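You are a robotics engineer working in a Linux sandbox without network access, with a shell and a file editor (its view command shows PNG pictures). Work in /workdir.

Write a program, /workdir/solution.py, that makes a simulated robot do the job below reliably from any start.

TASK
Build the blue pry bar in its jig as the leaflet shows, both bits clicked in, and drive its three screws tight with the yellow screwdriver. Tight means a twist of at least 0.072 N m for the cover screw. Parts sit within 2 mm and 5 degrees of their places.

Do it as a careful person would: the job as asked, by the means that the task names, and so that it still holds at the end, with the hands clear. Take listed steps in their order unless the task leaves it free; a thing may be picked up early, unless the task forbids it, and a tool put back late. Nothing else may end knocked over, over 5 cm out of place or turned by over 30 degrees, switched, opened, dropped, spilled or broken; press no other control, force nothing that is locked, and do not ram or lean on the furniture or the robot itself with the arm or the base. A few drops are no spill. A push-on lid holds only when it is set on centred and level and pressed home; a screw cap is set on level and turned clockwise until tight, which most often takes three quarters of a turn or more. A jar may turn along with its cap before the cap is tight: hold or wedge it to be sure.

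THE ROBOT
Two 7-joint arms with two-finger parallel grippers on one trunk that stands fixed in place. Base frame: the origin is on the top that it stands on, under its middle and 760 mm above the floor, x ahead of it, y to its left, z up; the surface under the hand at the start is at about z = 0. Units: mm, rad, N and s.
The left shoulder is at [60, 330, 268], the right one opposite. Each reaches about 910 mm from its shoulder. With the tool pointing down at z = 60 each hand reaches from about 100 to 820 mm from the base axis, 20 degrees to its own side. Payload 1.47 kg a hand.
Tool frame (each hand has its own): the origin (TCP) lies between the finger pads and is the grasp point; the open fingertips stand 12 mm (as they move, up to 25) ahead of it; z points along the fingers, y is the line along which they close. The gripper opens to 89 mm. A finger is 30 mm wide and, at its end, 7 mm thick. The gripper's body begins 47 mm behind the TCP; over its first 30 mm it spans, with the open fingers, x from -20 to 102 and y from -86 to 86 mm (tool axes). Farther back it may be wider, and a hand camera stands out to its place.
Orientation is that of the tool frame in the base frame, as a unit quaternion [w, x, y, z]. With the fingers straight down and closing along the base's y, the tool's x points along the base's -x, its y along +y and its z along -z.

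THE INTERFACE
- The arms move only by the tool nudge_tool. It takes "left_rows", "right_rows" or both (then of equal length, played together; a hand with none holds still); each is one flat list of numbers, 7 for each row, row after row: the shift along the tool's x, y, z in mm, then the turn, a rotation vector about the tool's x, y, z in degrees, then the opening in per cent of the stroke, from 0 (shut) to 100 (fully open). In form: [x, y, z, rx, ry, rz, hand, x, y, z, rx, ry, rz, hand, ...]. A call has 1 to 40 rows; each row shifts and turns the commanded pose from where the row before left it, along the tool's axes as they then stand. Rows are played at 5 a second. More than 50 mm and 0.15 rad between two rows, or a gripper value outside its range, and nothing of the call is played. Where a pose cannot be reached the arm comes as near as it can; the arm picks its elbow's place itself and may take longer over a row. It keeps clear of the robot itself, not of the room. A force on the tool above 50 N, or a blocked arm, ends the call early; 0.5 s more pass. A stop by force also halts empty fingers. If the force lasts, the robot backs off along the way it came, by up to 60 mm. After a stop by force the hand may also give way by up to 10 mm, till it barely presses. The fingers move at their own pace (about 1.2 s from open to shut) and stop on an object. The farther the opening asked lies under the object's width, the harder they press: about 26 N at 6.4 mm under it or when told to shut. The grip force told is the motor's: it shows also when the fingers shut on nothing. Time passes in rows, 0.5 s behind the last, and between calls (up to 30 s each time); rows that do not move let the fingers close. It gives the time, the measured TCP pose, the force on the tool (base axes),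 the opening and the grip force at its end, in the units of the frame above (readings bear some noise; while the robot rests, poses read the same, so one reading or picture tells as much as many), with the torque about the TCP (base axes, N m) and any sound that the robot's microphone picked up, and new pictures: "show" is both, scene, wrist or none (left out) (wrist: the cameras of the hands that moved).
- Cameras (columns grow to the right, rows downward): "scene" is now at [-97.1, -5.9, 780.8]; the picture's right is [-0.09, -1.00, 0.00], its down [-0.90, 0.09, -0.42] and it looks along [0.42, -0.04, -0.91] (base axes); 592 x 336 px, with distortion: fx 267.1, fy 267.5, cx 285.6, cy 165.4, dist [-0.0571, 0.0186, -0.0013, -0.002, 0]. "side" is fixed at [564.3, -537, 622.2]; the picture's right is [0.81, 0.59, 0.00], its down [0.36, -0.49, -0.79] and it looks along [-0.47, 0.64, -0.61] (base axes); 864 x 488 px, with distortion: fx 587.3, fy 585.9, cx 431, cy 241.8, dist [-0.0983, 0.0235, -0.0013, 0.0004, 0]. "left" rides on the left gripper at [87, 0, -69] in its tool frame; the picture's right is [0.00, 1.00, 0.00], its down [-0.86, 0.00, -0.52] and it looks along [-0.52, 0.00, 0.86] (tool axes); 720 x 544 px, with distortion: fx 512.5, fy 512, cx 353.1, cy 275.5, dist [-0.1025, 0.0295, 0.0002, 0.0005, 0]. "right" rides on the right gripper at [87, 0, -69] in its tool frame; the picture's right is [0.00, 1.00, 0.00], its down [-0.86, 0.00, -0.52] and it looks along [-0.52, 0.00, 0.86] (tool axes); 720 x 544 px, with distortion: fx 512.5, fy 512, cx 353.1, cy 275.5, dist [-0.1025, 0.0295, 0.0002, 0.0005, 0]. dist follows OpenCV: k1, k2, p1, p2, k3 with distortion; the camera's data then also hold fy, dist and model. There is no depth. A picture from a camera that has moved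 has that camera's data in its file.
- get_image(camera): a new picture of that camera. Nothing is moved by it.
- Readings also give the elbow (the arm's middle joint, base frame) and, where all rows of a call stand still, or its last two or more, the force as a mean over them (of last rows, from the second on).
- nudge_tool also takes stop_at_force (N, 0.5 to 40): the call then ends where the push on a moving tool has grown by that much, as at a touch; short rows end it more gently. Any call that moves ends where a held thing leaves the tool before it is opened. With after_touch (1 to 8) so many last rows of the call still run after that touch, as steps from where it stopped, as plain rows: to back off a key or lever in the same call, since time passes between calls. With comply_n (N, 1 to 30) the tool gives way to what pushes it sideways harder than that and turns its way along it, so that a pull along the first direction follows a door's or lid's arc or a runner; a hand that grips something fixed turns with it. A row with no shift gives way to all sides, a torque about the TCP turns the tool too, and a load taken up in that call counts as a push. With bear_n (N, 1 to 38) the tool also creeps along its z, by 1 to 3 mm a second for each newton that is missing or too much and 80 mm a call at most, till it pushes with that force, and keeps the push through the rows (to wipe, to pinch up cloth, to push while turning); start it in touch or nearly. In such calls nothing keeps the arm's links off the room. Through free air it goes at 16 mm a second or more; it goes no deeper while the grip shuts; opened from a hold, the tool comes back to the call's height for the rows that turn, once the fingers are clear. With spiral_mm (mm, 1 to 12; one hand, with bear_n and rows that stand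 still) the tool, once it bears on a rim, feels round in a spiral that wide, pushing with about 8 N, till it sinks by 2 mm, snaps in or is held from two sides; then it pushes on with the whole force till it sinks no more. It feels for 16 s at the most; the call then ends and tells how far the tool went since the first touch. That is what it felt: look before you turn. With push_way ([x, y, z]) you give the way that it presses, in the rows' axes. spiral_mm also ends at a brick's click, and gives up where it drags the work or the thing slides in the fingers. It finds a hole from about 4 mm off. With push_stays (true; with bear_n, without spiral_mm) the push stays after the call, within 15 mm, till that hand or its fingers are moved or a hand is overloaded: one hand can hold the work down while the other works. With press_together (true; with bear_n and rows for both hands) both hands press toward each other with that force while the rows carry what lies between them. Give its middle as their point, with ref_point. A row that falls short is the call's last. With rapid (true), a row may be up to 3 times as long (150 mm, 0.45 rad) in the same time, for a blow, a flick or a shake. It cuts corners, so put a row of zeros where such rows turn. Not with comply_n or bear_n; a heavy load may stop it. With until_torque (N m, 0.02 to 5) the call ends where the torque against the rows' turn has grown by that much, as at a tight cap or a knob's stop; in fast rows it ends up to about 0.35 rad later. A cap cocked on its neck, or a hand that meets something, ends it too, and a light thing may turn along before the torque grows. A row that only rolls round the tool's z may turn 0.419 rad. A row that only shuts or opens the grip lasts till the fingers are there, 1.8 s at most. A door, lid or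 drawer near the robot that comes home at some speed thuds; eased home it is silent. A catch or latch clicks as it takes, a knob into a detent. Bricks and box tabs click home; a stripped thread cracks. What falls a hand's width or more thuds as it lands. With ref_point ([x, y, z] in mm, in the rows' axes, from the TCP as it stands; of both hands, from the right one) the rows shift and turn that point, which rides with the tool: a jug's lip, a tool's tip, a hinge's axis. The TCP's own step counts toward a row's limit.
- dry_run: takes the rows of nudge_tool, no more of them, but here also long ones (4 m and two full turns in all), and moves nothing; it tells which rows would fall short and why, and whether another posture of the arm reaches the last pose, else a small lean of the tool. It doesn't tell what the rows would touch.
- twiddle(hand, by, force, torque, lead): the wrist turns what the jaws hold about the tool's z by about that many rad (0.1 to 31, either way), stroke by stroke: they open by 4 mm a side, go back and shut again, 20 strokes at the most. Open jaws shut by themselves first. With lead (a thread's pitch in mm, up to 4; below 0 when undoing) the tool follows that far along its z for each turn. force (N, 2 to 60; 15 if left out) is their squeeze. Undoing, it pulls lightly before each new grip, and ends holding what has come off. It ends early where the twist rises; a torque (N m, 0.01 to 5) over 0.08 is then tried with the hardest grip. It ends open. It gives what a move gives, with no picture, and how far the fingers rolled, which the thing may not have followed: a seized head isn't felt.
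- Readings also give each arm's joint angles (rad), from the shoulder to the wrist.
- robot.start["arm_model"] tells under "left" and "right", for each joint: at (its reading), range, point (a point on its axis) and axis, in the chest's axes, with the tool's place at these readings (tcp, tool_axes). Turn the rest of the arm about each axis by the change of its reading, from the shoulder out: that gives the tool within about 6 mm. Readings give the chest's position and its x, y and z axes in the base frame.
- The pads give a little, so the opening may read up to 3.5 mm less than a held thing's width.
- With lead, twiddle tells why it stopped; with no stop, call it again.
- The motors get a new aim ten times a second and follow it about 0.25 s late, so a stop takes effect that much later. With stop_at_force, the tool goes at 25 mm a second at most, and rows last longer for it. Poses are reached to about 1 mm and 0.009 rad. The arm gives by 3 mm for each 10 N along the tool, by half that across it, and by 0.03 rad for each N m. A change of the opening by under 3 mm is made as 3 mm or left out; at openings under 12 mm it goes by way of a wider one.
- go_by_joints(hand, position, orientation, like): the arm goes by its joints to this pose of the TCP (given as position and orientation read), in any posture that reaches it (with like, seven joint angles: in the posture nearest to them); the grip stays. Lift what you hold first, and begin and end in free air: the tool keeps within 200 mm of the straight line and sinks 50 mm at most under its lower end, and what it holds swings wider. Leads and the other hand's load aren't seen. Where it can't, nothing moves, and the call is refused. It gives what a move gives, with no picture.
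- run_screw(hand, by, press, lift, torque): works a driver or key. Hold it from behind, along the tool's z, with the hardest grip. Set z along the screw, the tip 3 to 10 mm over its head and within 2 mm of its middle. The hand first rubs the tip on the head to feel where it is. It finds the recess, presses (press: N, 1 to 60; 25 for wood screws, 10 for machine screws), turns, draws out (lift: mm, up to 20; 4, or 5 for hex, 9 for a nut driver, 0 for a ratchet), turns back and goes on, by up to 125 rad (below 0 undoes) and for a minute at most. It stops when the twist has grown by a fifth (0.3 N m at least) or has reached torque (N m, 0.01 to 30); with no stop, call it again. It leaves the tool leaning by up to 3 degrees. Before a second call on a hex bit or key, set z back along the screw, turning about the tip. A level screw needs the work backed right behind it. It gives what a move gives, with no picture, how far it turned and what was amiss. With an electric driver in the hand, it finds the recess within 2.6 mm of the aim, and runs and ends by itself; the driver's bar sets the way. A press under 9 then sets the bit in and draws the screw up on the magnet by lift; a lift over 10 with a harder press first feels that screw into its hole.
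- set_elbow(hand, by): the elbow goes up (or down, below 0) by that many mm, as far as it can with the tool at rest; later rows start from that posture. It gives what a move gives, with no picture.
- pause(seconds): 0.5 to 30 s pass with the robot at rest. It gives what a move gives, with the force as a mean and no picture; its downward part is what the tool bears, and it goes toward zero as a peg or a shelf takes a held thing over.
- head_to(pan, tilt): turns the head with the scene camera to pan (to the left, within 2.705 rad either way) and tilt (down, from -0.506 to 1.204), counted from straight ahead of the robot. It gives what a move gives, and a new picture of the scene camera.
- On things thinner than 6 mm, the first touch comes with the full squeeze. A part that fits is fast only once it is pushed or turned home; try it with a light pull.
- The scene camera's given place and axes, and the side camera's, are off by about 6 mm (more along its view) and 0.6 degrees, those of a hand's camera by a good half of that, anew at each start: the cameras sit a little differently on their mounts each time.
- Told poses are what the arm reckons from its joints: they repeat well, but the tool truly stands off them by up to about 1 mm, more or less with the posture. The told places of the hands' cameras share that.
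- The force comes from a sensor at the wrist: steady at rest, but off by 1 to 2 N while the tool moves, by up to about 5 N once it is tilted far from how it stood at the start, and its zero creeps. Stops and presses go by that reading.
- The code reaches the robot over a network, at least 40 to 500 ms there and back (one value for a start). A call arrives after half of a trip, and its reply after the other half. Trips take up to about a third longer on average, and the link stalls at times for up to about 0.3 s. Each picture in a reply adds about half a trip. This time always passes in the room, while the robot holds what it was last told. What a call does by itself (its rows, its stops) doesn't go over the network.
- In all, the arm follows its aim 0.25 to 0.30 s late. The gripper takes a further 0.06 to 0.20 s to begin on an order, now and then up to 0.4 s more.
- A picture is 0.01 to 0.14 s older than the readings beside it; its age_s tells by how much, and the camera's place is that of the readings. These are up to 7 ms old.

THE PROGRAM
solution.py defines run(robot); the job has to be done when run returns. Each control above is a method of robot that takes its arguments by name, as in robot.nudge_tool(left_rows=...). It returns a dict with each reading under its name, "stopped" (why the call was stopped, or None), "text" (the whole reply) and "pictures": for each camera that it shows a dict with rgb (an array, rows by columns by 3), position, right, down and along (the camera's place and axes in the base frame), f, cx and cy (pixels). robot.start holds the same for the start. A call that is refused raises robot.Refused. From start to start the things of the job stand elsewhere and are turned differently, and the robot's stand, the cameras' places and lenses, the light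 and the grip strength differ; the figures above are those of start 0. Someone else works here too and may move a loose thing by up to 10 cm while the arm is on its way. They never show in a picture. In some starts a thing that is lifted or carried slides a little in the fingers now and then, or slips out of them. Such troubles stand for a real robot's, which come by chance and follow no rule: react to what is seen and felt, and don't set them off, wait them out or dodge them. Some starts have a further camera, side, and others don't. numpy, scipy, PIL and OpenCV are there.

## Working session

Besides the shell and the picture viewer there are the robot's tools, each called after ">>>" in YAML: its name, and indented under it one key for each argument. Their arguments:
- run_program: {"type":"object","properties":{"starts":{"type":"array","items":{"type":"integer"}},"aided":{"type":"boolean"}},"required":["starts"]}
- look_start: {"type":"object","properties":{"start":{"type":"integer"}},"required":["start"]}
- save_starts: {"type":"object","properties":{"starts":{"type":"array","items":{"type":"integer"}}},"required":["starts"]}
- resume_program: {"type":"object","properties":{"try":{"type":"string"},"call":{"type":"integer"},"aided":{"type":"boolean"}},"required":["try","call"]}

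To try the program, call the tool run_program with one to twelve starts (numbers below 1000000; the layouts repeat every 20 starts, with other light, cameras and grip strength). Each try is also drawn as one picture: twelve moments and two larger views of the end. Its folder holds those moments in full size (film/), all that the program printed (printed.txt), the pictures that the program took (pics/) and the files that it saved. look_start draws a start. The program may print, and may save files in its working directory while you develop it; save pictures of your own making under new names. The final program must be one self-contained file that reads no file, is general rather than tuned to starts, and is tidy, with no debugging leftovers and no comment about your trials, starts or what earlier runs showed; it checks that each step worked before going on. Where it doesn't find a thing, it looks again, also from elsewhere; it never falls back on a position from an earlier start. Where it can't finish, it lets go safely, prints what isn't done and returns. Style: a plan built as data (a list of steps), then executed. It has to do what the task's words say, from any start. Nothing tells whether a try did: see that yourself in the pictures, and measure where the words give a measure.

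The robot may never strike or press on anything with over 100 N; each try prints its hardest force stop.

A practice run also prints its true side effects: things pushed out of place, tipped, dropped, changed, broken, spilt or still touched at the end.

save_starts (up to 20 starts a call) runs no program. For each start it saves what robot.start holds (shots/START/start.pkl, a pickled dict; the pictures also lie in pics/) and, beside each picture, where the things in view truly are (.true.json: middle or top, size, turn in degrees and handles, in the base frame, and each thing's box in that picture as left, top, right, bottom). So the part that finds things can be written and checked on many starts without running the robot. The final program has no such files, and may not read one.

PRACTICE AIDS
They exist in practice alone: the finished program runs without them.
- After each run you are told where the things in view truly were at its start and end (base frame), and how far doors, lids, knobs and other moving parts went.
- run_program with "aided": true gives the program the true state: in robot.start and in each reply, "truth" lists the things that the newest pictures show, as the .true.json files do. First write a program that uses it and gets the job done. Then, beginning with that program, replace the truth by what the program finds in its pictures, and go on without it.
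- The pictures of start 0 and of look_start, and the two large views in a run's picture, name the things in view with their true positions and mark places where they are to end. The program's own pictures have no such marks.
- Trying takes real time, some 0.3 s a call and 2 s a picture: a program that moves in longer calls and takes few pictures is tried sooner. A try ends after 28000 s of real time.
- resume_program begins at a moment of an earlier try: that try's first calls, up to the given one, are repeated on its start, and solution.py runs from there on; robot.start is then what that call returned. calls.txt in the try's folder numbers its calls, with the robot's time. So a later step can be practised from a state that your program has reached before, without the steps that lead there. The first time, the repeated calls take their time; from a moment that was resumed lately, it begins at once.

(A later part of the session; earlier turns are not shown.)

View /tmp/a.png

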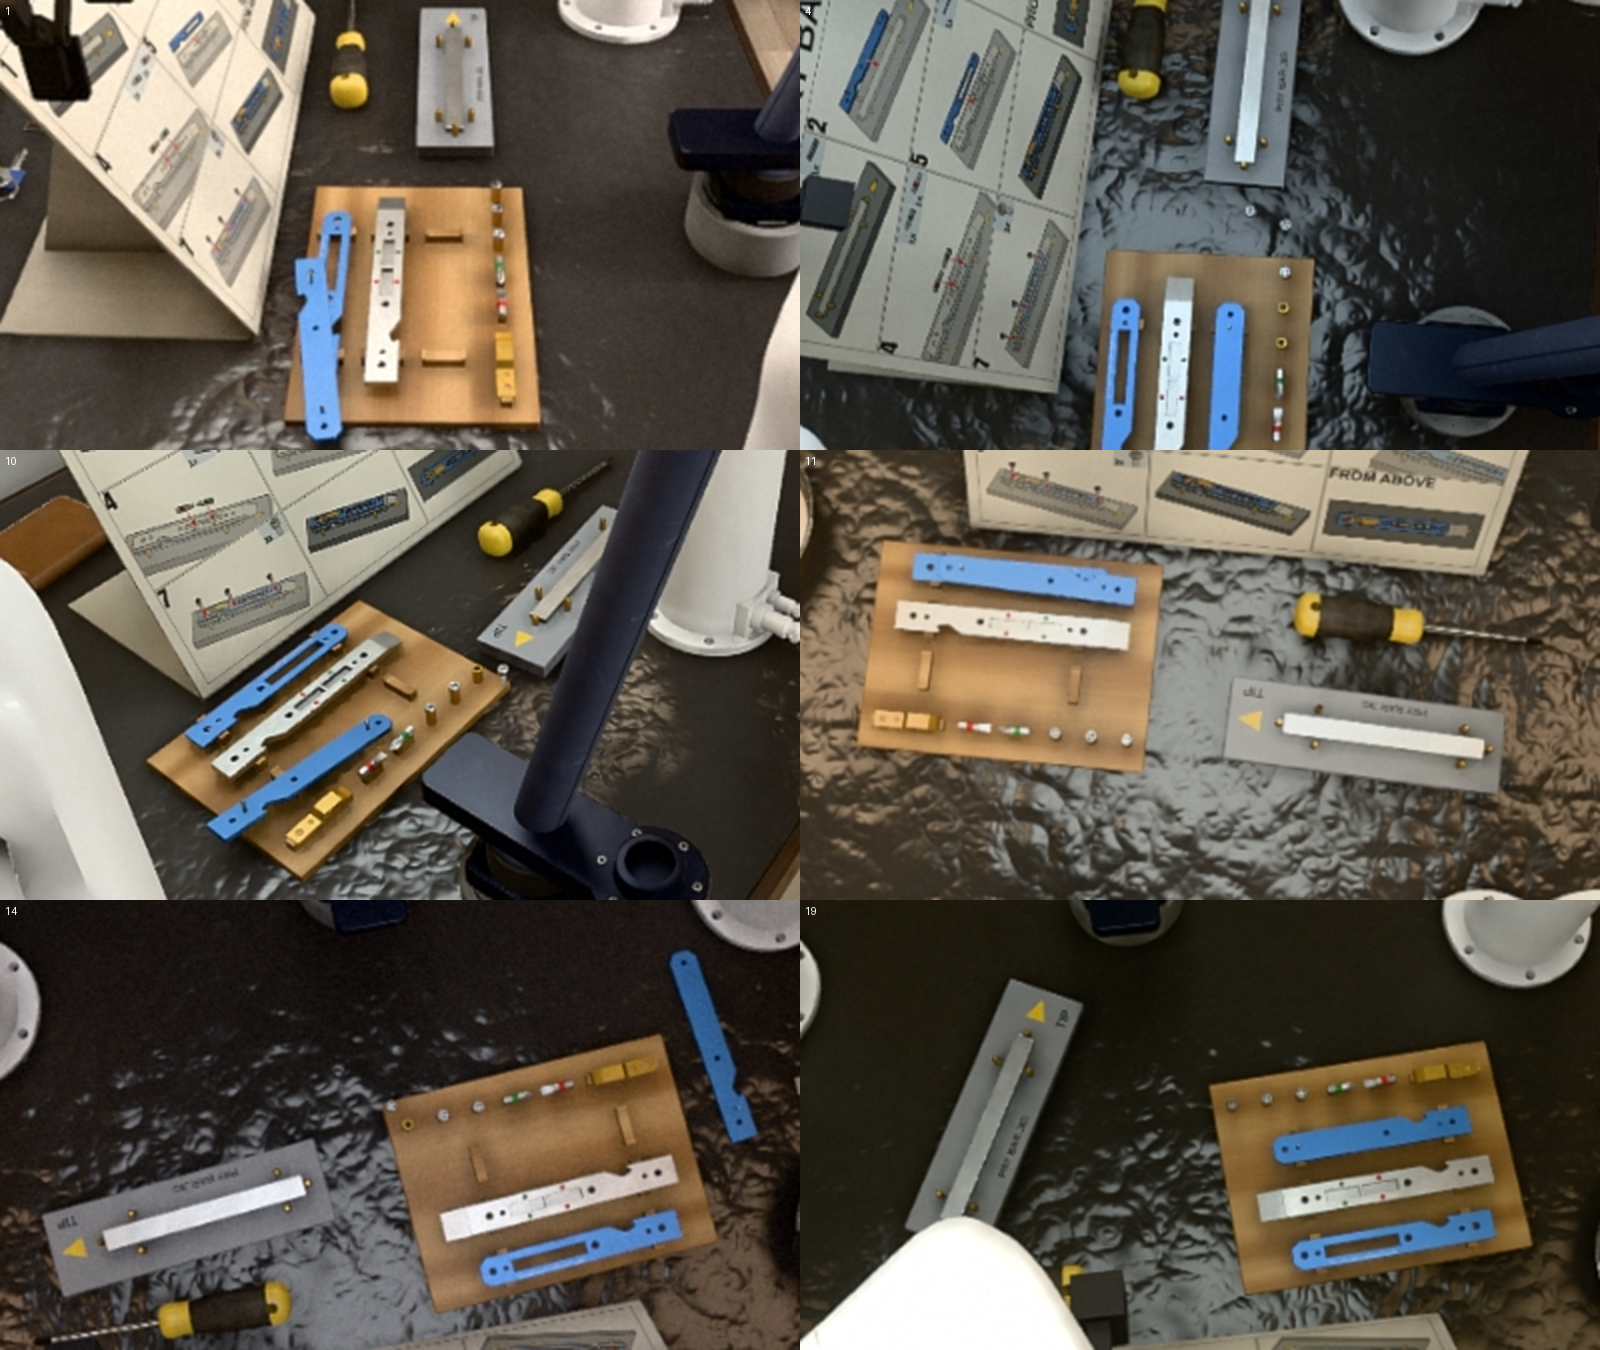

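```bash
mkdir -p /workdir/dev; cd /workdir; cat > dev/base0.py <<'EOF'
import numpy as np, cv2, pickle, json
from scipy.spatial.transform import Rotation as Rot

DOWN = np.array([[-1., 0, 0], [0, 1, 0], [0, 0, -1]])
def Rz(d): return Rot.from_euler('z', d, degrees=True).as_matrix()
def Ry(d): return Rot.from_euler('y', d, degrees=True).as_matrix()
def Rx(d): return Rot.from_euler('x', d, degrees=True).as_matrix()
def q2R(q): return Rot.from_quat([q[1], q[2], q[3], q[0]]).as_matrix()
CAM = np.array([87., 0, -69]); ALONG = np.array([-0.5176, 0, 0.8556])

class Arm:
    def __init__(s, robot):
        s.r = robot; s.last = robot.start; s.open = {'left': 100, 'right': 100}; s.n = 0
    def pose(s, h):
        return np.array(s.last[h + '_position'], float), q2R(s.last[h + '_orientation'])
    def rows(s, h, p1, R1, step=45, turn=8, opening=None, start=None):
        p0, R0 = start or s.pose(h)
        if opening is not None: s.open[h] = opening
        rv = Rot.from_matrix(R0.T @ R1).as_rotvec()
        n = int(max(1, np.ceil(np.linalg.norm(p1 - p0) / step), np.ceil(np.degrees(np.linalg.norm(rv)) / turn)))
        out = []
        for i in range(n):
            Ri = R0 @ Rot.from_rotvec(rv * i / n).as_matrix()
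            out += list(Ri.T @ (p1 - p0) / n) + list(np.degrees(rv / n)) + [s.open[h]]
        return [float(x) for x in out]
    def go(s, h, p, R, step=45, opening=None, **kw):
        rows = s.rows(h, np.array(p, float), R, step=step, opening=opening)
        s.last = s.r.nudge_tool(**{h + '_rows': rows}, **kw)
        p2, R2 = s.pose(h)
        print(h, 'go', np.round(p, 1), 'err', np.round(p2 - p, 1), np.round(Rot.from_matrix(R2 @ R.T).as_rotvec(degrees=True), 2), s.last['stopped'], 't', s.last['time_s'], 'F', s.last[h + '_wrist_force'], 'gap', s.last[h+'_finger_gap'])
        return s.last
    def snap(s, h, name):
        r = s.r.get_image(camera=h)
        pickle.dump({k: v for k, v in r.items()}, open(name + '.pkl', 'wb'))
        cv2.imwrite(name + '.png', r['pictures'][h]['rgb'][:, :, ::-1])
        return r
    def view(s, h, target, dist, yaw=0, pitch=0, name=None, **kw):
        R = Rz(yaw) @ Ry(pitch) @ DOWN
        p = np.array(target, float) - R @ (CAM + ALONG * dist)
        s.go(h, p, R, **kw)
        if name: return s.snap(h, name)
EOF
cat dev/base0.py > solution.py; cat >> solution.py <<'EOF'

def run(robot):
    a = Arm(robot)
    T = {t['name']: t for t in robot.start['truth']} if isinstance(robot.start['truth'], list) else robot.start['truth']
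    print(str(robot.start['truth'])[:600])
    h = 'right'
    a.go(h, [300, -49, 330], DOWN)
    a.view(h, [455, 0, 133], 330, pitch=-20, name='leaf_all')
    print(a.last['text'])
    for i, (x, z) in enumerate([(495, 185), (455, 125), (410, 55)]):
        for j, y in enumerate([135, 0, -135]):
            a.view(h, [x, y, z], 200, pitch=-22, name='leaf_%d%d' % (i, j))
    a.go(h, [260, -100, 200], DOWN)
    a.view(h, [195, -109, 20], 230, pitch=25, name='jig')
    a.view(h, [195, -109, 20], 200, pitch=0, name='jig2')
    a.view(h, [321, -167, 15], 230, pitch=0, name='drv')
    a.go(h, [260, -200, 250], DOWN)
    h = 'left'
    a.go(h, [280, 300, 300], DOWN)
    a.view(h, [270, 170, 20], 260, pitch=20, name='tray')
    a.view(h, [290, 176, 20], 190, pitch=0, name='tray2')
    a.view(h, [207, 210, 20], 150, pitch=0, name='tray3')
    a.view(h, [207, 100, 20], 150, pitch=0, name='tray4')
    a.view(h, [207, 180, 20], 150, pitch=-25, name='tray5')
    a.view(h, [290, 180, 20], 170, pitch=-25, name='tray6')
    r = robot.head_to(pan=0.0, tilt=1.2)
    print(r['text'])
EOF
```

```text
(no output)
```

>>> run_program:
  starts: [0]
  aided: true

```text
start 0: the program ran to its end; ended at 56 s after 43 calls; force stops 0; side effects: none; picture: runs/002_start0/film.png
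truly, at the start (base frame, mm): pry bar jig middle [195.0, -109.0, 15.0], turned -118.0 degrees; pry bar back plate middle [249.0, 180.0, 24.0], turned 92.0 degrees; pry bar core middle [290.0, 176.0, 19.0], turned -88.0 degrees; pry bar cover plate middle [332.0, 183.0, 17.0], turned -88.0 degrees; pocket clip middle [204.0, 247.0, 19.0], turned -88.0 degrees; red banded bit middle [206.0, 193.0, 19.0], turned -88.0 degrees; green banded bit middle [207.0, 162.0, 19.0], turned -88.0 degrees; cover screw middle [201.0, 29.0, 8.0], turned -154.0 degrees; cover screw middle [209.0, 101.0, 18.0], turned -88.0 degrees; cover screw middle [210.0, 73.0, 18.0], turned -88.0 degrees; pry bar leaflet middle [475.0, 0.0, 133.0], turned -90.0 degrees; steel parts dish middle [360.0, 405.0, 21.0], turned -90.0 degrees; cross screwdriver middle [321.0, -167.0, 15.0], turned -97.0 degrees; kitchen scale tare button middle [392.0, 570.0, 19.0], slid to -0.0 (shut 0.0, open 2.0); tip-end screw middle [491.0, 588.0, 25.0], turned -88.0 degrees; vernier calliper middle [219.0, 452.0, 3.0], turned -90.0 degrees
truly, at the end (base frame, mm): pry bar jig middle [195.0, -109.0, 15.0], turned -118.0 degrees; pry bar back plate middle [249.0, 180.0, 24.0], turned 92.0 degrees; pry bar core middle [290.0, 176.0, 19.0], turned -88.0 degrees; pry bar cover plate middle [332.0, 183.0, 17.0], turned -88.0 degrees; pocket clip middle [204.0, 247.0, 19.0], turned -88.0 degrees; red banded bit middle [206.0, 193.0, 19.0], turned -88.0 degrees; green banded bit middle [207.0, 162.0, 19.0], turned -88.0 degrees; cover screw middle [201.0, 29.0, 8.0], turned -154.0 degrees; cover screw middle [209.0, 101.0, 18.0], turned -88.0 degrees; cover screw middle [210.0, 73.0, 18.0], turned -88.0 degrees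; parts board middle [269.0, 175.0, 11.0], turned -88.0 degrees; cross screwdriver middle [321.0, -167.0, 15.0], turned -97.0 degrees; pry bar leaflet middle [475.0, 0.0, 133.0], turned -90.0 degrees; steel parts dish middle [360.0, 405.0, 21.0], turned -90.0 degrees; cross screwdriver middle [304.0, -385.0, 11.0], turned 3.0 degrees; vernier calliper middle [219.0, 452.0, 3.0], turned -90.0 degrees
truly, parts that move: kitchen scale tare button slides from 0 (shut) to 2 (open) mm: -0 at the start, -0 to -0 on the way, -0 at the end
3.5] err [-1.  -0.6 -0.3] [ 0.04 -0.15 -0.23] None t 21.3 F [-0.4, 0.8, -0.3] gap 88.9
right go [356.4 135.  143.5] err [-0.2 -0.7  0.2] [-0.05 -0.01 -0.36] None t 24.4 F [-0.7, 0.5, 0.2] gap 88.9
right go [356.4   0.  143.5] err [ 1.4 -0.  -0.1] [ 0.18 -0.15  0.27] None t 26.6 F [-0.5, 1.1, -0.5] gap 88.9
right go [ 356.4 -135.   143.5] err [-0.2  0.3 -0.7] [ 0.18 -0.15  0.27] None t 29.0 F [-0.6, 0.6, -0.3] gap 88.9
right go [ 260 -100  200] err [0.4 0.7 1.7] [-0.34  0.34  0.  ] None t 31.3 F [0.1, 0.2, -0.3] gap 88.9
right go [ 220.  -109.   149.4] err [ 0.5  0.1 -0.5] [-0.02 -0.18 -0.11] None t 33.1 F [0.7, -0.9, 0.0] gap 88.9
right go [ 178.5 -109.   122.1] err [0.1 0.3 0.6] [ 0.11 -0.11 -0.23] None t 35.5 F [-0.1, -0.2, -0.3] gap 88.9
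right go [ 289.  -167.   142.8] err [ 0.4 -0.5 -1.4] [0.   0.46 0.11] None t 37.9 F [-0.1, -0.1, -0.1] gap 88.9
right go [ 260 -200  250] err [-0.1  0.4  0.8] [ 0.34 -0.34  0.11] None t 40.1 F [0.1, -0.1, 0.5] gap 88.9
left go [280 300 300] err [-0.3 -0.7 -1. ] [ 0.23 -0.34  0.  ] None t 41.8 F [-0.1, 0.1, -0.2] gap 88.9
left go [277.8 170.  180.5] err [-0.2 -0.3  1.2] [ 0.11  0.28 -0.02] None t 43.8 F [0.1, 0.2, -0.1] gap 88.9
left go [278.7 176.  113.6] err [ 0.   0.5 -0.2] [-0.34  0.23  0.  ] None t 46.0 F [-0.3, -0.2, 0.0] gap 88.9
left go [216.4 210.   79.3] err [ 44.7 -24.1  24.5] [-0.34  0.11  0.11] None t 47.8 F [0.1, 0.2, 0.1] gap 88.9
left go [216.4 100.   79.3] err [32.5 61.7 17.7] [-0.23  0.11  0.11] None t 49.9 F [0.2, 0.2, -0.3] gap 88.9
left go [190.4 180.   77.7] err [ 58.6 -18.   19.4] [-0.36 25.11  0.04] None t 51.7 F [0.1, 0.0, -0.4] gap 88.9
left go [256.8 180.   88.9] err [ -7.8 -18.    8.2] [-0.36 25.11  0.04] None t 53.5 F [0.1, 0.1, -0.3] gap 88.9
time_s: 55.6
left_position: [249.0, 162.0, 97.1]
left_orientation: [-0.001, -0.001, 1.0, -0.003]
left_wrist_force: [0.2, -0.1, -0.4]
left_wrist_torque: [0.01, 0.03, 0.0]
left_finger_gap: 88.9
left_grip_force: 0.0
left_joint angles: [-0.37, -1.225, 1.171, 2.861, 1.101, 1.347, 3.037]
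left_elbow: [-173.1, 188.2, 387.1]
right_position: [259.9, -199.4, 250.1]
right_orientation: [0.0, -0.001, 1.0, 0.002]
right_wrist_force: [-0.1, -0.1, -0.2]
right_wrist_torque: [0.01, -0.02, 0.0]
right_finger_gap: 88.9
right_grip_force: 0.2
right_joint angles: [0.581, -0.864, -0.003, 2.662, 0.0, 1.344, -2.564]
right_elbow: [-98.0, -434.2, 498.0]
chest position: [-0.0, -0.0, 268.0]
chest axes: [[1.0, 0.0, 0.0], [0.0, 1.0, 0.0], [0.0, 0.0, 1.0]]
head pan, tilt: [-0.002, 1.199]
```

```bash
cd /workdir; ls runs/002_start0 runs/002_start0/*/ ; cat runs/002_start0/printed.txt | head -50; head -20 runs/002_start0/calls.txt | cut -c1-400
```

```text
runs/002_start0:
calls.txt
drv.pkl
drv.png
film
film.png
jig.pkl
jig.png
jig2.pkl
jig2.png
leaf_00.pkl
leaf_00.png
leaf_01.pkl
leaf_01.png
leaf_02.pkl
leaf_02.png
leaf_10.pkl
leaf_10.png
leaf_11.pkl
leaf_11.png
leaf_12.pkl
leaf_12.png
leaf_20.pkl
leaf_20.png
leaf_21.pkl
leaf_21.png
leaf_22.pkl
leaf_22.png
leaf_all.pkl
leaf_all.png
pics
printed.txt
solution.py
tray.pkl
tray.png
tray2.pkl
tray2.png
tray3.pkl
tray3.png
tray4.pkl
tray4.png
tray5.pkl
tray5.png
tray6.pkl
tray6.png

runs/002_start0/film/:
00_0s.png
01_6s.png
02_11s.png
03_18s.png
04_24s.png
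05_31s.png
06_31s.png
07_38s.png
08_44s.png
09_50s.png
10_56s.png
11_56s.png

runs/002_start0/pics/:
000_left.json
000_left.png
000_right.json
000_right.png
000_scene.json
000_scene.png
000_side.json
000_side.png
003_right.json
003_right.png
006_right.json
006_right.png
008_right.json
008_right.png
011_right.json
011_right.png
013_right.json
013_right.png
016_right.json
016_right.png
018_right.json
018_right.png
021_right.json
021_right.png
023_right.json
023_right.png
025_right.json
025_right.png
029_right.json
029_right.png
031_right.json
031_right.png
034_right.json
034_right.png
039_left.json
039_left.png
041_left.json
041_left.png
043_left.json
043_left.png
046_left.json
046_left.png
048_left.json
048_left.png
050_left.json
050_left.png
051_scene.json
051_scene.png
[{'name': 'pry bar jig', 'centre': [195.0, -109.0, 15.0], 'size': [220.0, 66.0, 29.0], 'yaw': -118.0, 'tilt': 0, 'foot_top_z': [0.0, 29.0]}, {'name': 'pry bar back plate', 'centre': [249.0, 180.0, 24.0], 'size': [159.0, 22.0, 15.0], 'yaw': 92.0, 'tilt': 0, 'foot_top_z': [16.0, 31.0]}, {'name': 'pry bar core', 'centre': [290.0, 176.0, 19.0], 'size': [186.0, 22.0, 6.0], 'yaw': -88.0, 'tilt': 0, 'foot_top_z': [16.0, 22.0]}, {'name': 'pry bar cover plate', 'centre': [332.0, 183.0, 17.0], 'size': [159.0, 22.0, 3.0], 'yaw': -88.0, 'tilt': 0, 'foot_top_z': [16.0, 19.0]}, {'name': 'pocket clip', 'cent
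right go [300 -49 330] err [0. 0. 0.] [ 0.   -0.11  0.  ] None t 1.4 F [-0.2, 0.1, 0.0] gap 88.9
right go [303.3   0.  304.8] err [ 0.1 -0.1  0.6] [-0.02  0.19  0.11] None t 2.9 F [-0.8, 0.8, 0.1] gap 88.9
time_s: 2.9
left_position: [405.8, 377.1, 329.1]
left_orientation: [-0.001, 0.0, 1.0, -0.001]
left_wrist_force: [0.1, 0.1, -0.2]
left_wrist_torque: [-0.01, 0.01, 0.0]
left_finger_gap: 88.9
left_grip_force: 0.1
left_joint angles: [-0.799, -0.52, 0.508, 2.166, 0.246, 1.445, 2.761]
left_elbow: [5.0, 236.0, 544.9]
right_position: [303.4, -0.1, 305.4]
right_orientation: [0.172, -0.001, 0.985, 0.0]
right_wrist_force: [-0.8, 0.8, 0.1]
right_wrist_torque: [-0.1, -0.11, -0.04]
right_finger_gap: 88.9
right_grip_force: 0.1
right_joint angles: [0.641, -0.41, 0.38, 2.265, -0.162, 1.075, -2.072]
right_elbow: [-9.1, -357.0, 556.1]
right joints allow a turn about the tool's z of: [5.934, -1.047]
chest position: [-0.0, -0.0, 268.0]
chest axes: [[1.0, 0.0, 0.0], [0.0, 1.0, 0.0], [0.0, 0.0, 1.0]]
head pan, tilt: [-0.094, 1.133]
right go [441.4 135.  273.5] err [ 0.4  0.1 -0.8] [-0.22  0.21 -0.04] None t 5.5 F [-0.5, 0.8, 0.1] gap 88.9
right go [441.4   0.  273.5] err [-0.2  0.2  0.3] [ 0.34 -0.26  0.07] None t 8.8 F [-0.5, 0.7, -0.1] gap 88.9
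right go [ 441.4 -135.   273.5] err [-0.3  0.  -0.4] [-0.02  0.1   0.11] None t 11.3 F [-0.5, 0.5, -0.4] gap 88.9
right go [401.4 135.  213.5] err [ 1.7 -0.6  0.6] [-0.11 -0.15 -0.02] None t 15.1 F [-0.6, 0.7, -0.3] gap 88.9
right go [401.4   0.  213.5] err [-0.9  1.9 -0.7] [-0.02  0.1   0.11] None t 18.1 F [-0.5, 0.8, -0.1] gap 88.9
right go [ 401.4 -135.   213.5] err [-1.  -0.6 -0.3] [ 0.04 -0.15 -0.23] None t 21.3 F [-0.4, 0.8, -0.3] gap 88.9
right go [356.4 135.  143.5] err [-0.2 -0.7  0.2] [-0.05 -0.01 -0.36] None t 24.4 F [-0.7, 0.5, 0.2] gap 88.9
right go [356.4   0.  143.5] err [ 1.4 -0.  -0.1] [ 0.18 -0.15  0.27] None t 26.6 F [-0.5, 1.1, -0.5] gap 88.9
right go [ 356.4 -135.   143.5] err [-0.2  0.3 -0.7] [ 0.18 -0.15  0.27] None t 29.0 F [-0.6, 0.6, -0.3] gap 88.9
right go [ 260 -100  200] err [0.4 0.7 1.7] [-0.34  0.34  0.  ] None t 31.3 F [0.1, 0.2, -0.3] gap 88.9
right go [ 220.  -109.   149.4] err [ 0.5  0.1 -0.5] [-0.02 -0.18 -0.11] None t 33.1 F [0.7, -0.9, 0.0] gap 88.9
right go [ 178.5 -109.   122.1] err [0.1 0.3 0.6] [ 0.11 -0.11 -0.23] None t 35.5 F [-0.1, -0.2, -0.3] gap 88.9
right go [ 289.  -167.   142.8] err [ 0.4 -0.5 -1.4] [0.   0.46 0.11] None t 37.9 F [-0.1, -0.1, -0.1] gap 88.9
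right go [ 260 -200  250] err [-0.1  0.4  0.8] [ 0.34 -0.34  0.11] None t 40.1 F [0.1, -0.1, 0.5] gap 88.9
left go [280 300 300] err [-0.3 -0.7 -1. ] [ 0.23 -0.34  0.  ] None t 41.8 F [-0.1, 0.1, -0.2] gap 88.9
left go [277.8 170.  180.5] err [-0.2 -0.3  1.2] [ 0.11  0.28 -0.02] None t 43.8 F [0.1, 0.2, -0.1] gap 88.9
left go [278.7 176.  113.6] err [ 0.   0.5 -0.2] [-0.34  0.23  0.  ] None t 46.0 F [-0.3, -0.2, 0.0] gap 88.9
left go [216.4 210.   79.3] err [ 44.7 -24.1  24.5] [-0.34  0.11  0.11] None t 47.8 F [0.1, 0.2, 0.1] gap 88.9
left go [216.4 100.   79.3] err [32.5 61.7 17.7] [-0.23  0.11  0.11] None t 49.9 F [0.2, 0.2, -0.3] gap 88.9
left go [190.4 180.   77.7] err [ 58.6 -18.   19.4] [-0.36 25.11  0.04] None t 51.7 F [0.1, 0.0, -0.4] gap 88.9
left go [256.8 180.   88.9] err [ -7.8 -18.    8.2] [-0.36 25.11  0.04] None t 53.5 F [0.1, 0.1, -0.3] gap 88.9
time_s: 55.6
left_position: [249.0, 162.0, 97.1]
left_orientation: [-0.001, -0.001, 1.0, -0.003]
left_wrist_force: [0.2, -0.1, -0.4]
left_wrist_torque: [0.01, 0.03, 0.0]
1 1.4 s nudge_tool
2 2.9 s nudge_tool
3 3.4 s get_image
4 5.5 s nudge_tool
5 6.0 s get_image
6 8.8 s nudge_tool
7 9.2 s get_image
8 11.3 s nudge_tool
9 11.8 s get_image
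10 15.1 s nudge_tool
11 15.6 s get_image
12 18.1 s nudge_tool
13 18.5 s get_image
14 21.3 s nudge_tool
15 21.7 s get_image
16 24.4 s nudge_tool
17 24.8 s get_image
18 26.6 s nudge_tool
19 27.0 s get_image
20 29.0 s nudge_tool
```

```bash
cd /workdir/runs/002_start0; python3 -c "
from PIL import Image
m=Image.new('RGB',(2160,1632))
for i in range(3):
  for j in range(3):
    m.paste(Image.open(f'leaf_{i}{j}.png').rotate(180),(j*720,i*544))
m.save('/tmp/a.png')
Image.open('leaf_all.png').rotate(180).resize((1440,1088),Image.LANCZOS).save('/tmp/b.png')
"
```

```text
(no output)
```

View /tmp/a.png

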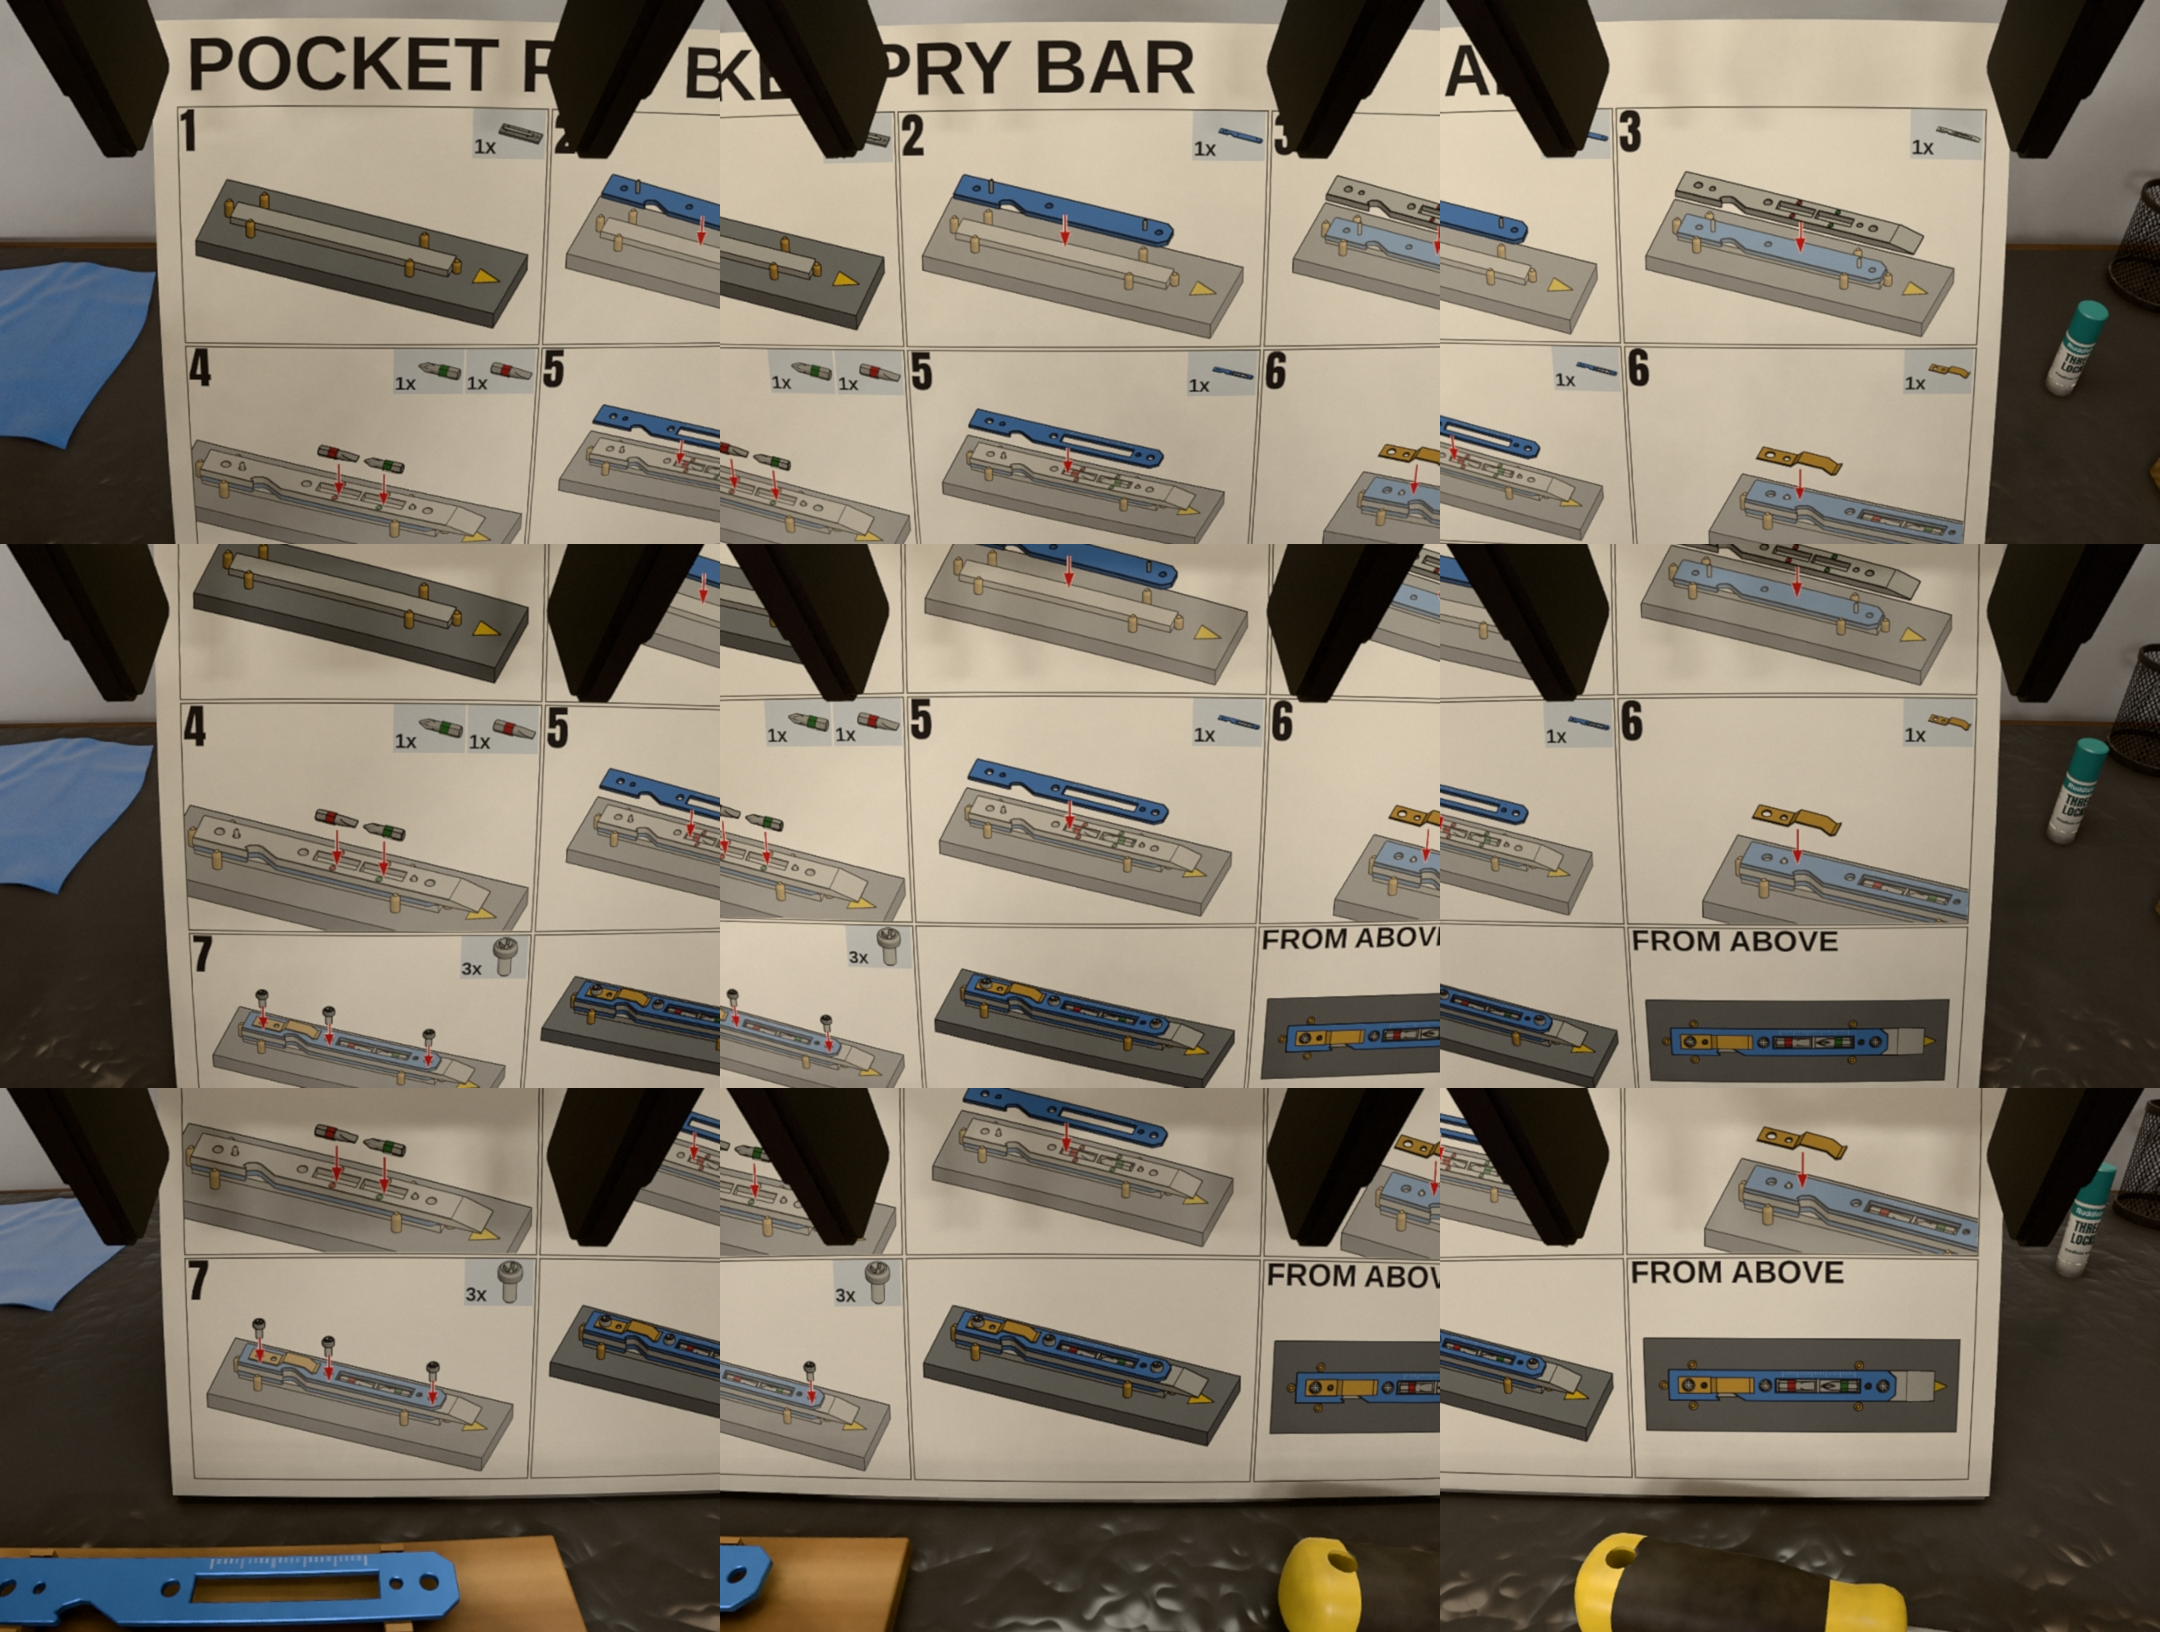

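```bash
cd /workdir/runs/002_start0; python3 -c "
from PIL import Image
m=Image.new('RGB',(2160,1088))
for i,n in enumerate(['jig','jig2','drv','tray','tray2','tray3']):
    m.paste(Image.open(n+'.png').rotate(180),((i%3)*720,(i//3)*544))
m.save('/tmp/a.png')
"
```

```text
(no output)
```

View /tmp/a.png

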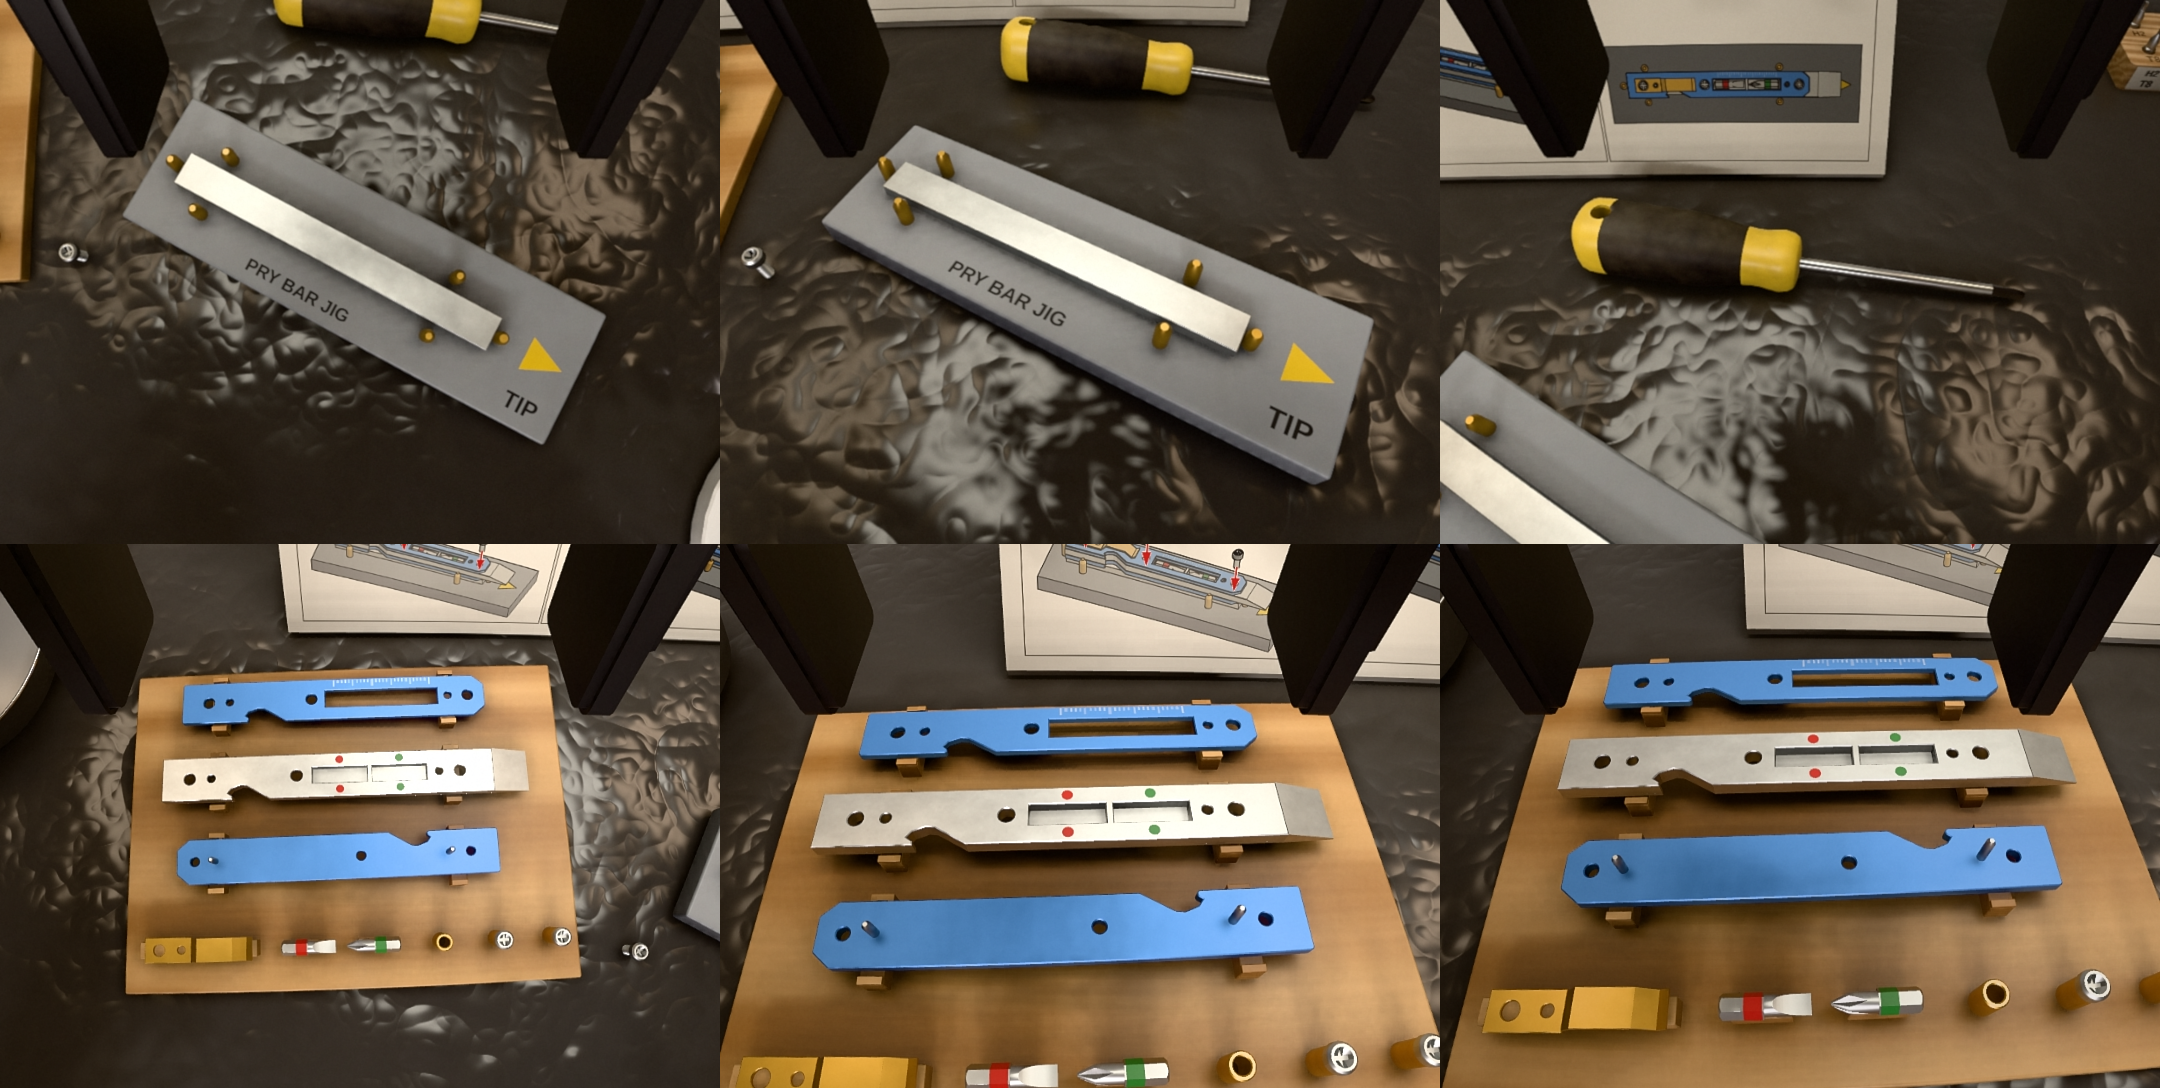

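```bash
cd /workdir; cat dev/base0.py > solution.py; cat >> solution.py <<'EOF'

def short(r, h):
    return (r['time_s'], r[h+'_position'], r[h+'_orientation'], r[h+'_wrist_force'], r[h+'_finger_gap'], r[h+'_grip_force'], r['stopped'])

def run(robot):
    a = Arm(robot)
    h = 'right'
    print([m for m in dir(robot) if not m.startswith('__')])
    for (p, yaw) in [([200,-250,25],0), ([200,-250,25],90),([200,-250,25],-90), ([220,-200,25],90),([220,-200,25],-90),([240,-170,25],90),([240,-170,25],-90),([200,250,25],90),([200,250,25],-90),([130,0,25],0),([130,0,25],90)]:
        rows = a.rows(h, np.array(p, float), Rz(yaw) @ DOWN)
        r = robot.dry_run(right_rows=rows)
        print(p, yaw, {k: v for k, v in r.items() if k not in ('pictures',)})
    a.go(h, [250, -100, 200], DOWN)
    a.go(h, [260, -10, 70], DOWN)
    for i in range(2):
        a.last = robot.pause(seconds=1); print('pause', short(a.last, h))
    for d in [0, 0, .2, .2, .2, .2, -.2, -.2, -.2, -.2, 1, 1, -1, -1, 0.5, 0]:
        a.last = robot.nudge_tool(right_rows=[0, d, 0, 0, 0, 0, 100]); print('dy', d, short(a.last, h))
    for d in [.3, .3, .3, -.3, -.3, -.3]:
        a.last = robot.nudge_tool(right_rows=[d, 0, d, 0, 0, d, 100]); print('dxz', d, short(a.last, h))
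    a.go(h, [290, -30, 45], DOWN)
    for op in [100, 50, 36, 25, 14, 8, 0]:
        a.go(h, [290, -30, 32], DOWN, opening=op)
        a.last = robot.nudge_tool(right_rows=[0,0,0,0,0,0,op]*6); print('op', op, short(a.last, h))
        a.last = robot.nudge_tool(right_rows=[0,0,1,0,0,0,op]*25, stop_at_force=2); print('touch', op, short(a.last, h))
        a.last = robot.pause(seconds=.5); print('pause', short(a.last, h))
        a.last = robot.nudge_tool(right_rows=[0,0,-.5,0,0,0,op]); print('up', op, short(a.last, h))
    print(a.last['text'])
    a.go(h, [290, -30, 200], DOWN)
    a.view(h, [475, -20, 175], 260, pitch=-22, name='f_init')
    for op in [0, 8, 14, 25, 36, 50, 75, 100]:
        a.last = robot.nudge_tool(right_rows=[0,0,0,0,0,0,op]*6); print('op', op, short(a.last, h))
        a.snap(h, 'f_%d' % op)
EOF
```

```text
(no output)
```

>>> run_program:
  starts: [0]

```text
start 0: the program ran to its end; ended at 133 s after 92 calls; force stops 0; side effects: none; picture: runs/003_start0/film.png
truly, at the start (base frame, mm): pry bar jig middle [195.0, -109.0, 15.0], turned -118.0 degrees; pry bar back plate middle [249.0, 180.0, 24.0], turned 92.0 degrees; pry bar core middle [290.0, 176.0, 19.0], turned -88.0 degrees; pry bar cover plate middle [332.0, 183.0, 17.0], turned -88.0 degrees; pocket clip middle [204.0, 247.0, 19.0], turned -88.0 degrees; red banded bit middle [206.0, 193.0, 19.0], turned -88.0 degrees; green banded bit middle [207.0, 162.0, 19.0], turned -88.0 degrees; cover screw middle [201.0, 29.0, 8.0], turned -154.0 degrees; cover screw middle [209.0, 101.0, 18.0], turned -88.0 degrees; cover screw middle [210.0, 73.0, 18.0], turned -88.0 degrees; pry bar leaflet middle [475.0, 0.0, 133.0], turned -90.0 degrees; steel parts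 dish middle [360.0, 405.0, 21.0], turned -90.0 degrees; cross screwdriver middle [321.0, -167.0, 15.0], turned -97.0 degrees; kitchen scale tare button middle [392.0, 570.0, 19.0], slid to -0.0 (shut 0.0, open 2.0); tip-end screw middle [491.0, 588.0, 25.0], turned -88.0 degrees; vernier calliper middle [219.0, 452.0, 3.0], turned -90.0 degrees
truly, at the end (base frame, mm): pry bar jig middle [194.0, -109.0, 15.0], turned -118.0 degrees; pry bar back plate middle [249.0, 180.0, 24.0], turned 92.0 degrees; pry bar core middle [290.0, 176.0, 19.0], turned -88.0 degrees; pry bar cover plate middle [332.0, 183.0, 17.0], turned -88.0 degrees; pocket clip middle [204.0, 247.0, 19.0], turned -88.0 degrees; red banded bit middle [206.0, 193.0, 19.0], turned -88.0 degrees; green banded bit middle [207.0, 162.0, 19.0], turned -88.0 degrees; cover screw middle [201.0, 29.0, 8.0], turned -154.0 degrees; cover screw middle [209.0, 101.0, 18.0], turned -88.0 degrees; cover screw middle [210.0, 73.0, 18.0], turned -88.0 degrees; pry bar leaflet middle [475.0, 0.0, 133.0], turned -90.0 degrees; steel parts dish middle [360.0, 405.0, 21.0], turned -90.0 degrees; cross screwdriver middle [321.0, -167.0, 15.0], turned -97.0 degrees; kitchen scale tare button middle [392.0, 570.0, 19.0], slid to -0.0 (shut 0.0, open 2.0); parts board middle [269.0, 175.0, 11.0], turned -88.0 degrees; tip-end screw middle [491.0, 588.0, 25.0], turned -88.0 degrees
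truly, parts that move: kitchen scale tare button slides from 0 (shut) to 2 (open) mm: -0 at the start, -0 to -0 on the way, -0 at the end
err [ 1.  -0.2  0.7] [-0.23  0.23 -0.11] None t 97.7 F [2.6, 0.0, -1.4] gap 0.0
op 0 (99.8, [291.0, -30.2, 32.7], [-0.002, 0.001, 1.0, -0.002], [2.5, 0.2, -1.1], 0.0, 21.1, None)
touch 0 (101.4, [291.3, -29.9, 31.5], [-0.002, 0.0, 1.0, -0.003], [0.9, -0.1, -0.6], 0.0, 21.2, "stopped in row 3 (right hand): the force on the tool changed by as much as was asked; the commanded pose now lies on the row's line, as far along as the tool got")
pause (102.8, [291.2, -29.9, 31.7], [-0.002, 0.001, 1.0, -0.002], [2.6, -0.4, -0.9], 0.0, 21.0, None)
up 0 (104.0, [290.9, -30.0, 32.8], [-0.002, 0.001, 1.0, -0.002], [2.9, -0.5, -1.1], 0.0, 20.7, None)
time_s: 104.0
left_position: [405.7, 377.1, 329.0]
left_orientation: [-0.001, -0.001, 1.0, -0.001]
left_wrist_force: [-0.3, 0.0, -0.2]
left_wrist_torque: [-0.01, -0.03, 0.0]
left_finger_gap: 88.9
left_grip_force: 0.0
left_joint angles: [-0.799, -0.52, 0.508, 2.166, 0.246, 1.445, 2.761]
left_elbow: [4.9, 236.1, 544.9]
right_position: [290.9, -30.0, 32.8]
right_orientation: [-0.002, 0.001, 1.0, -0.002]
right_wrist_force: [2.9, -0.5, -1.1]
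right_wrist_torque: [0.01, -0.03, 0.0]
right_finger_gap: 0.0
right_grip_force: 20.7
right_joint angles: [0.613, 0.113, 0.291, 2.578, -0.073, 0.461, -2.173]
right_elbow: [119.0, -270.2, 552.9]
right joints allow a turn about the tool's z of: [5.236, -0.873]
chest position: [-0.0, -0.0, 268.0]
chest axes: [[1.0, 0.0, 0.0], [0.0, 1.0, 0.0], [0.0, 0.0, 1.0]]
head pan, tilt: [-0.094, 1.133]
right go [290 -30 200] err [-1.4 -0.5 -0.9] [ 0.   -0.11  0.11] None t 105.7 F [-0.1, -0.1, -0.2] gap 0.0
right go [373.4 -20.  299.5] err [0.9 0.3 0.5] [-0.02  0.21  0.11] None t 107.3 F [-0.3, 0.3, -0.7] gap 0.0
op 0 (110.0, [373.9, -19.6, 299.7], [0.189, -0.001, 0.982, 0.0], [-0.3, 0.5, -0.6], 0.0, 21.4, None)
op 8 (113.3, [373.9, -19.6, 299.7], [0.189, -0.001, 0.982, 0.0], [-0.4, 0.6, -0.5], 8.2, 0.0, None)
op 14 (116.2, [373.9, -19.7, 299.6], [0.189, -0.001, 0.982, 0.0], [-0.4, 0.3, -0.5], 12.1, 0.1, None)
op 25 (119.4, [373.9, -19.7, 299.6], [0.189, -0.001, 0.982, 0.0], [-0.3, 0.4, -0.4], 21.8, 0.1, None)
op 36 (122.7, [373.9, -19.7, 299.6], [0.189, -0.001, 0.982, 0.0], [-0.3, 0.6, -0.5], 32.0, 0.0, None)
op 50 (126.1, [373.9, -19.7, 299.5], [0.189, -0.001, 0.982, 0.0], [-0.4, 0.4, -0.5], 44.1, 0.0, None)
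op 75 (129.5, [373.9, -19.6, 299.5], [0.189, -0.001, 0.982, 0.0], [-0.2, 0.6, -0.6], 66.7, 0.1, None)
op 100 (132.7, [373.7, -19.3, 299.3], [0.19, -0.001, 0.982, 0.0], [-0.3, 0.4, -0.5], 88.9, 0.0, None)
```

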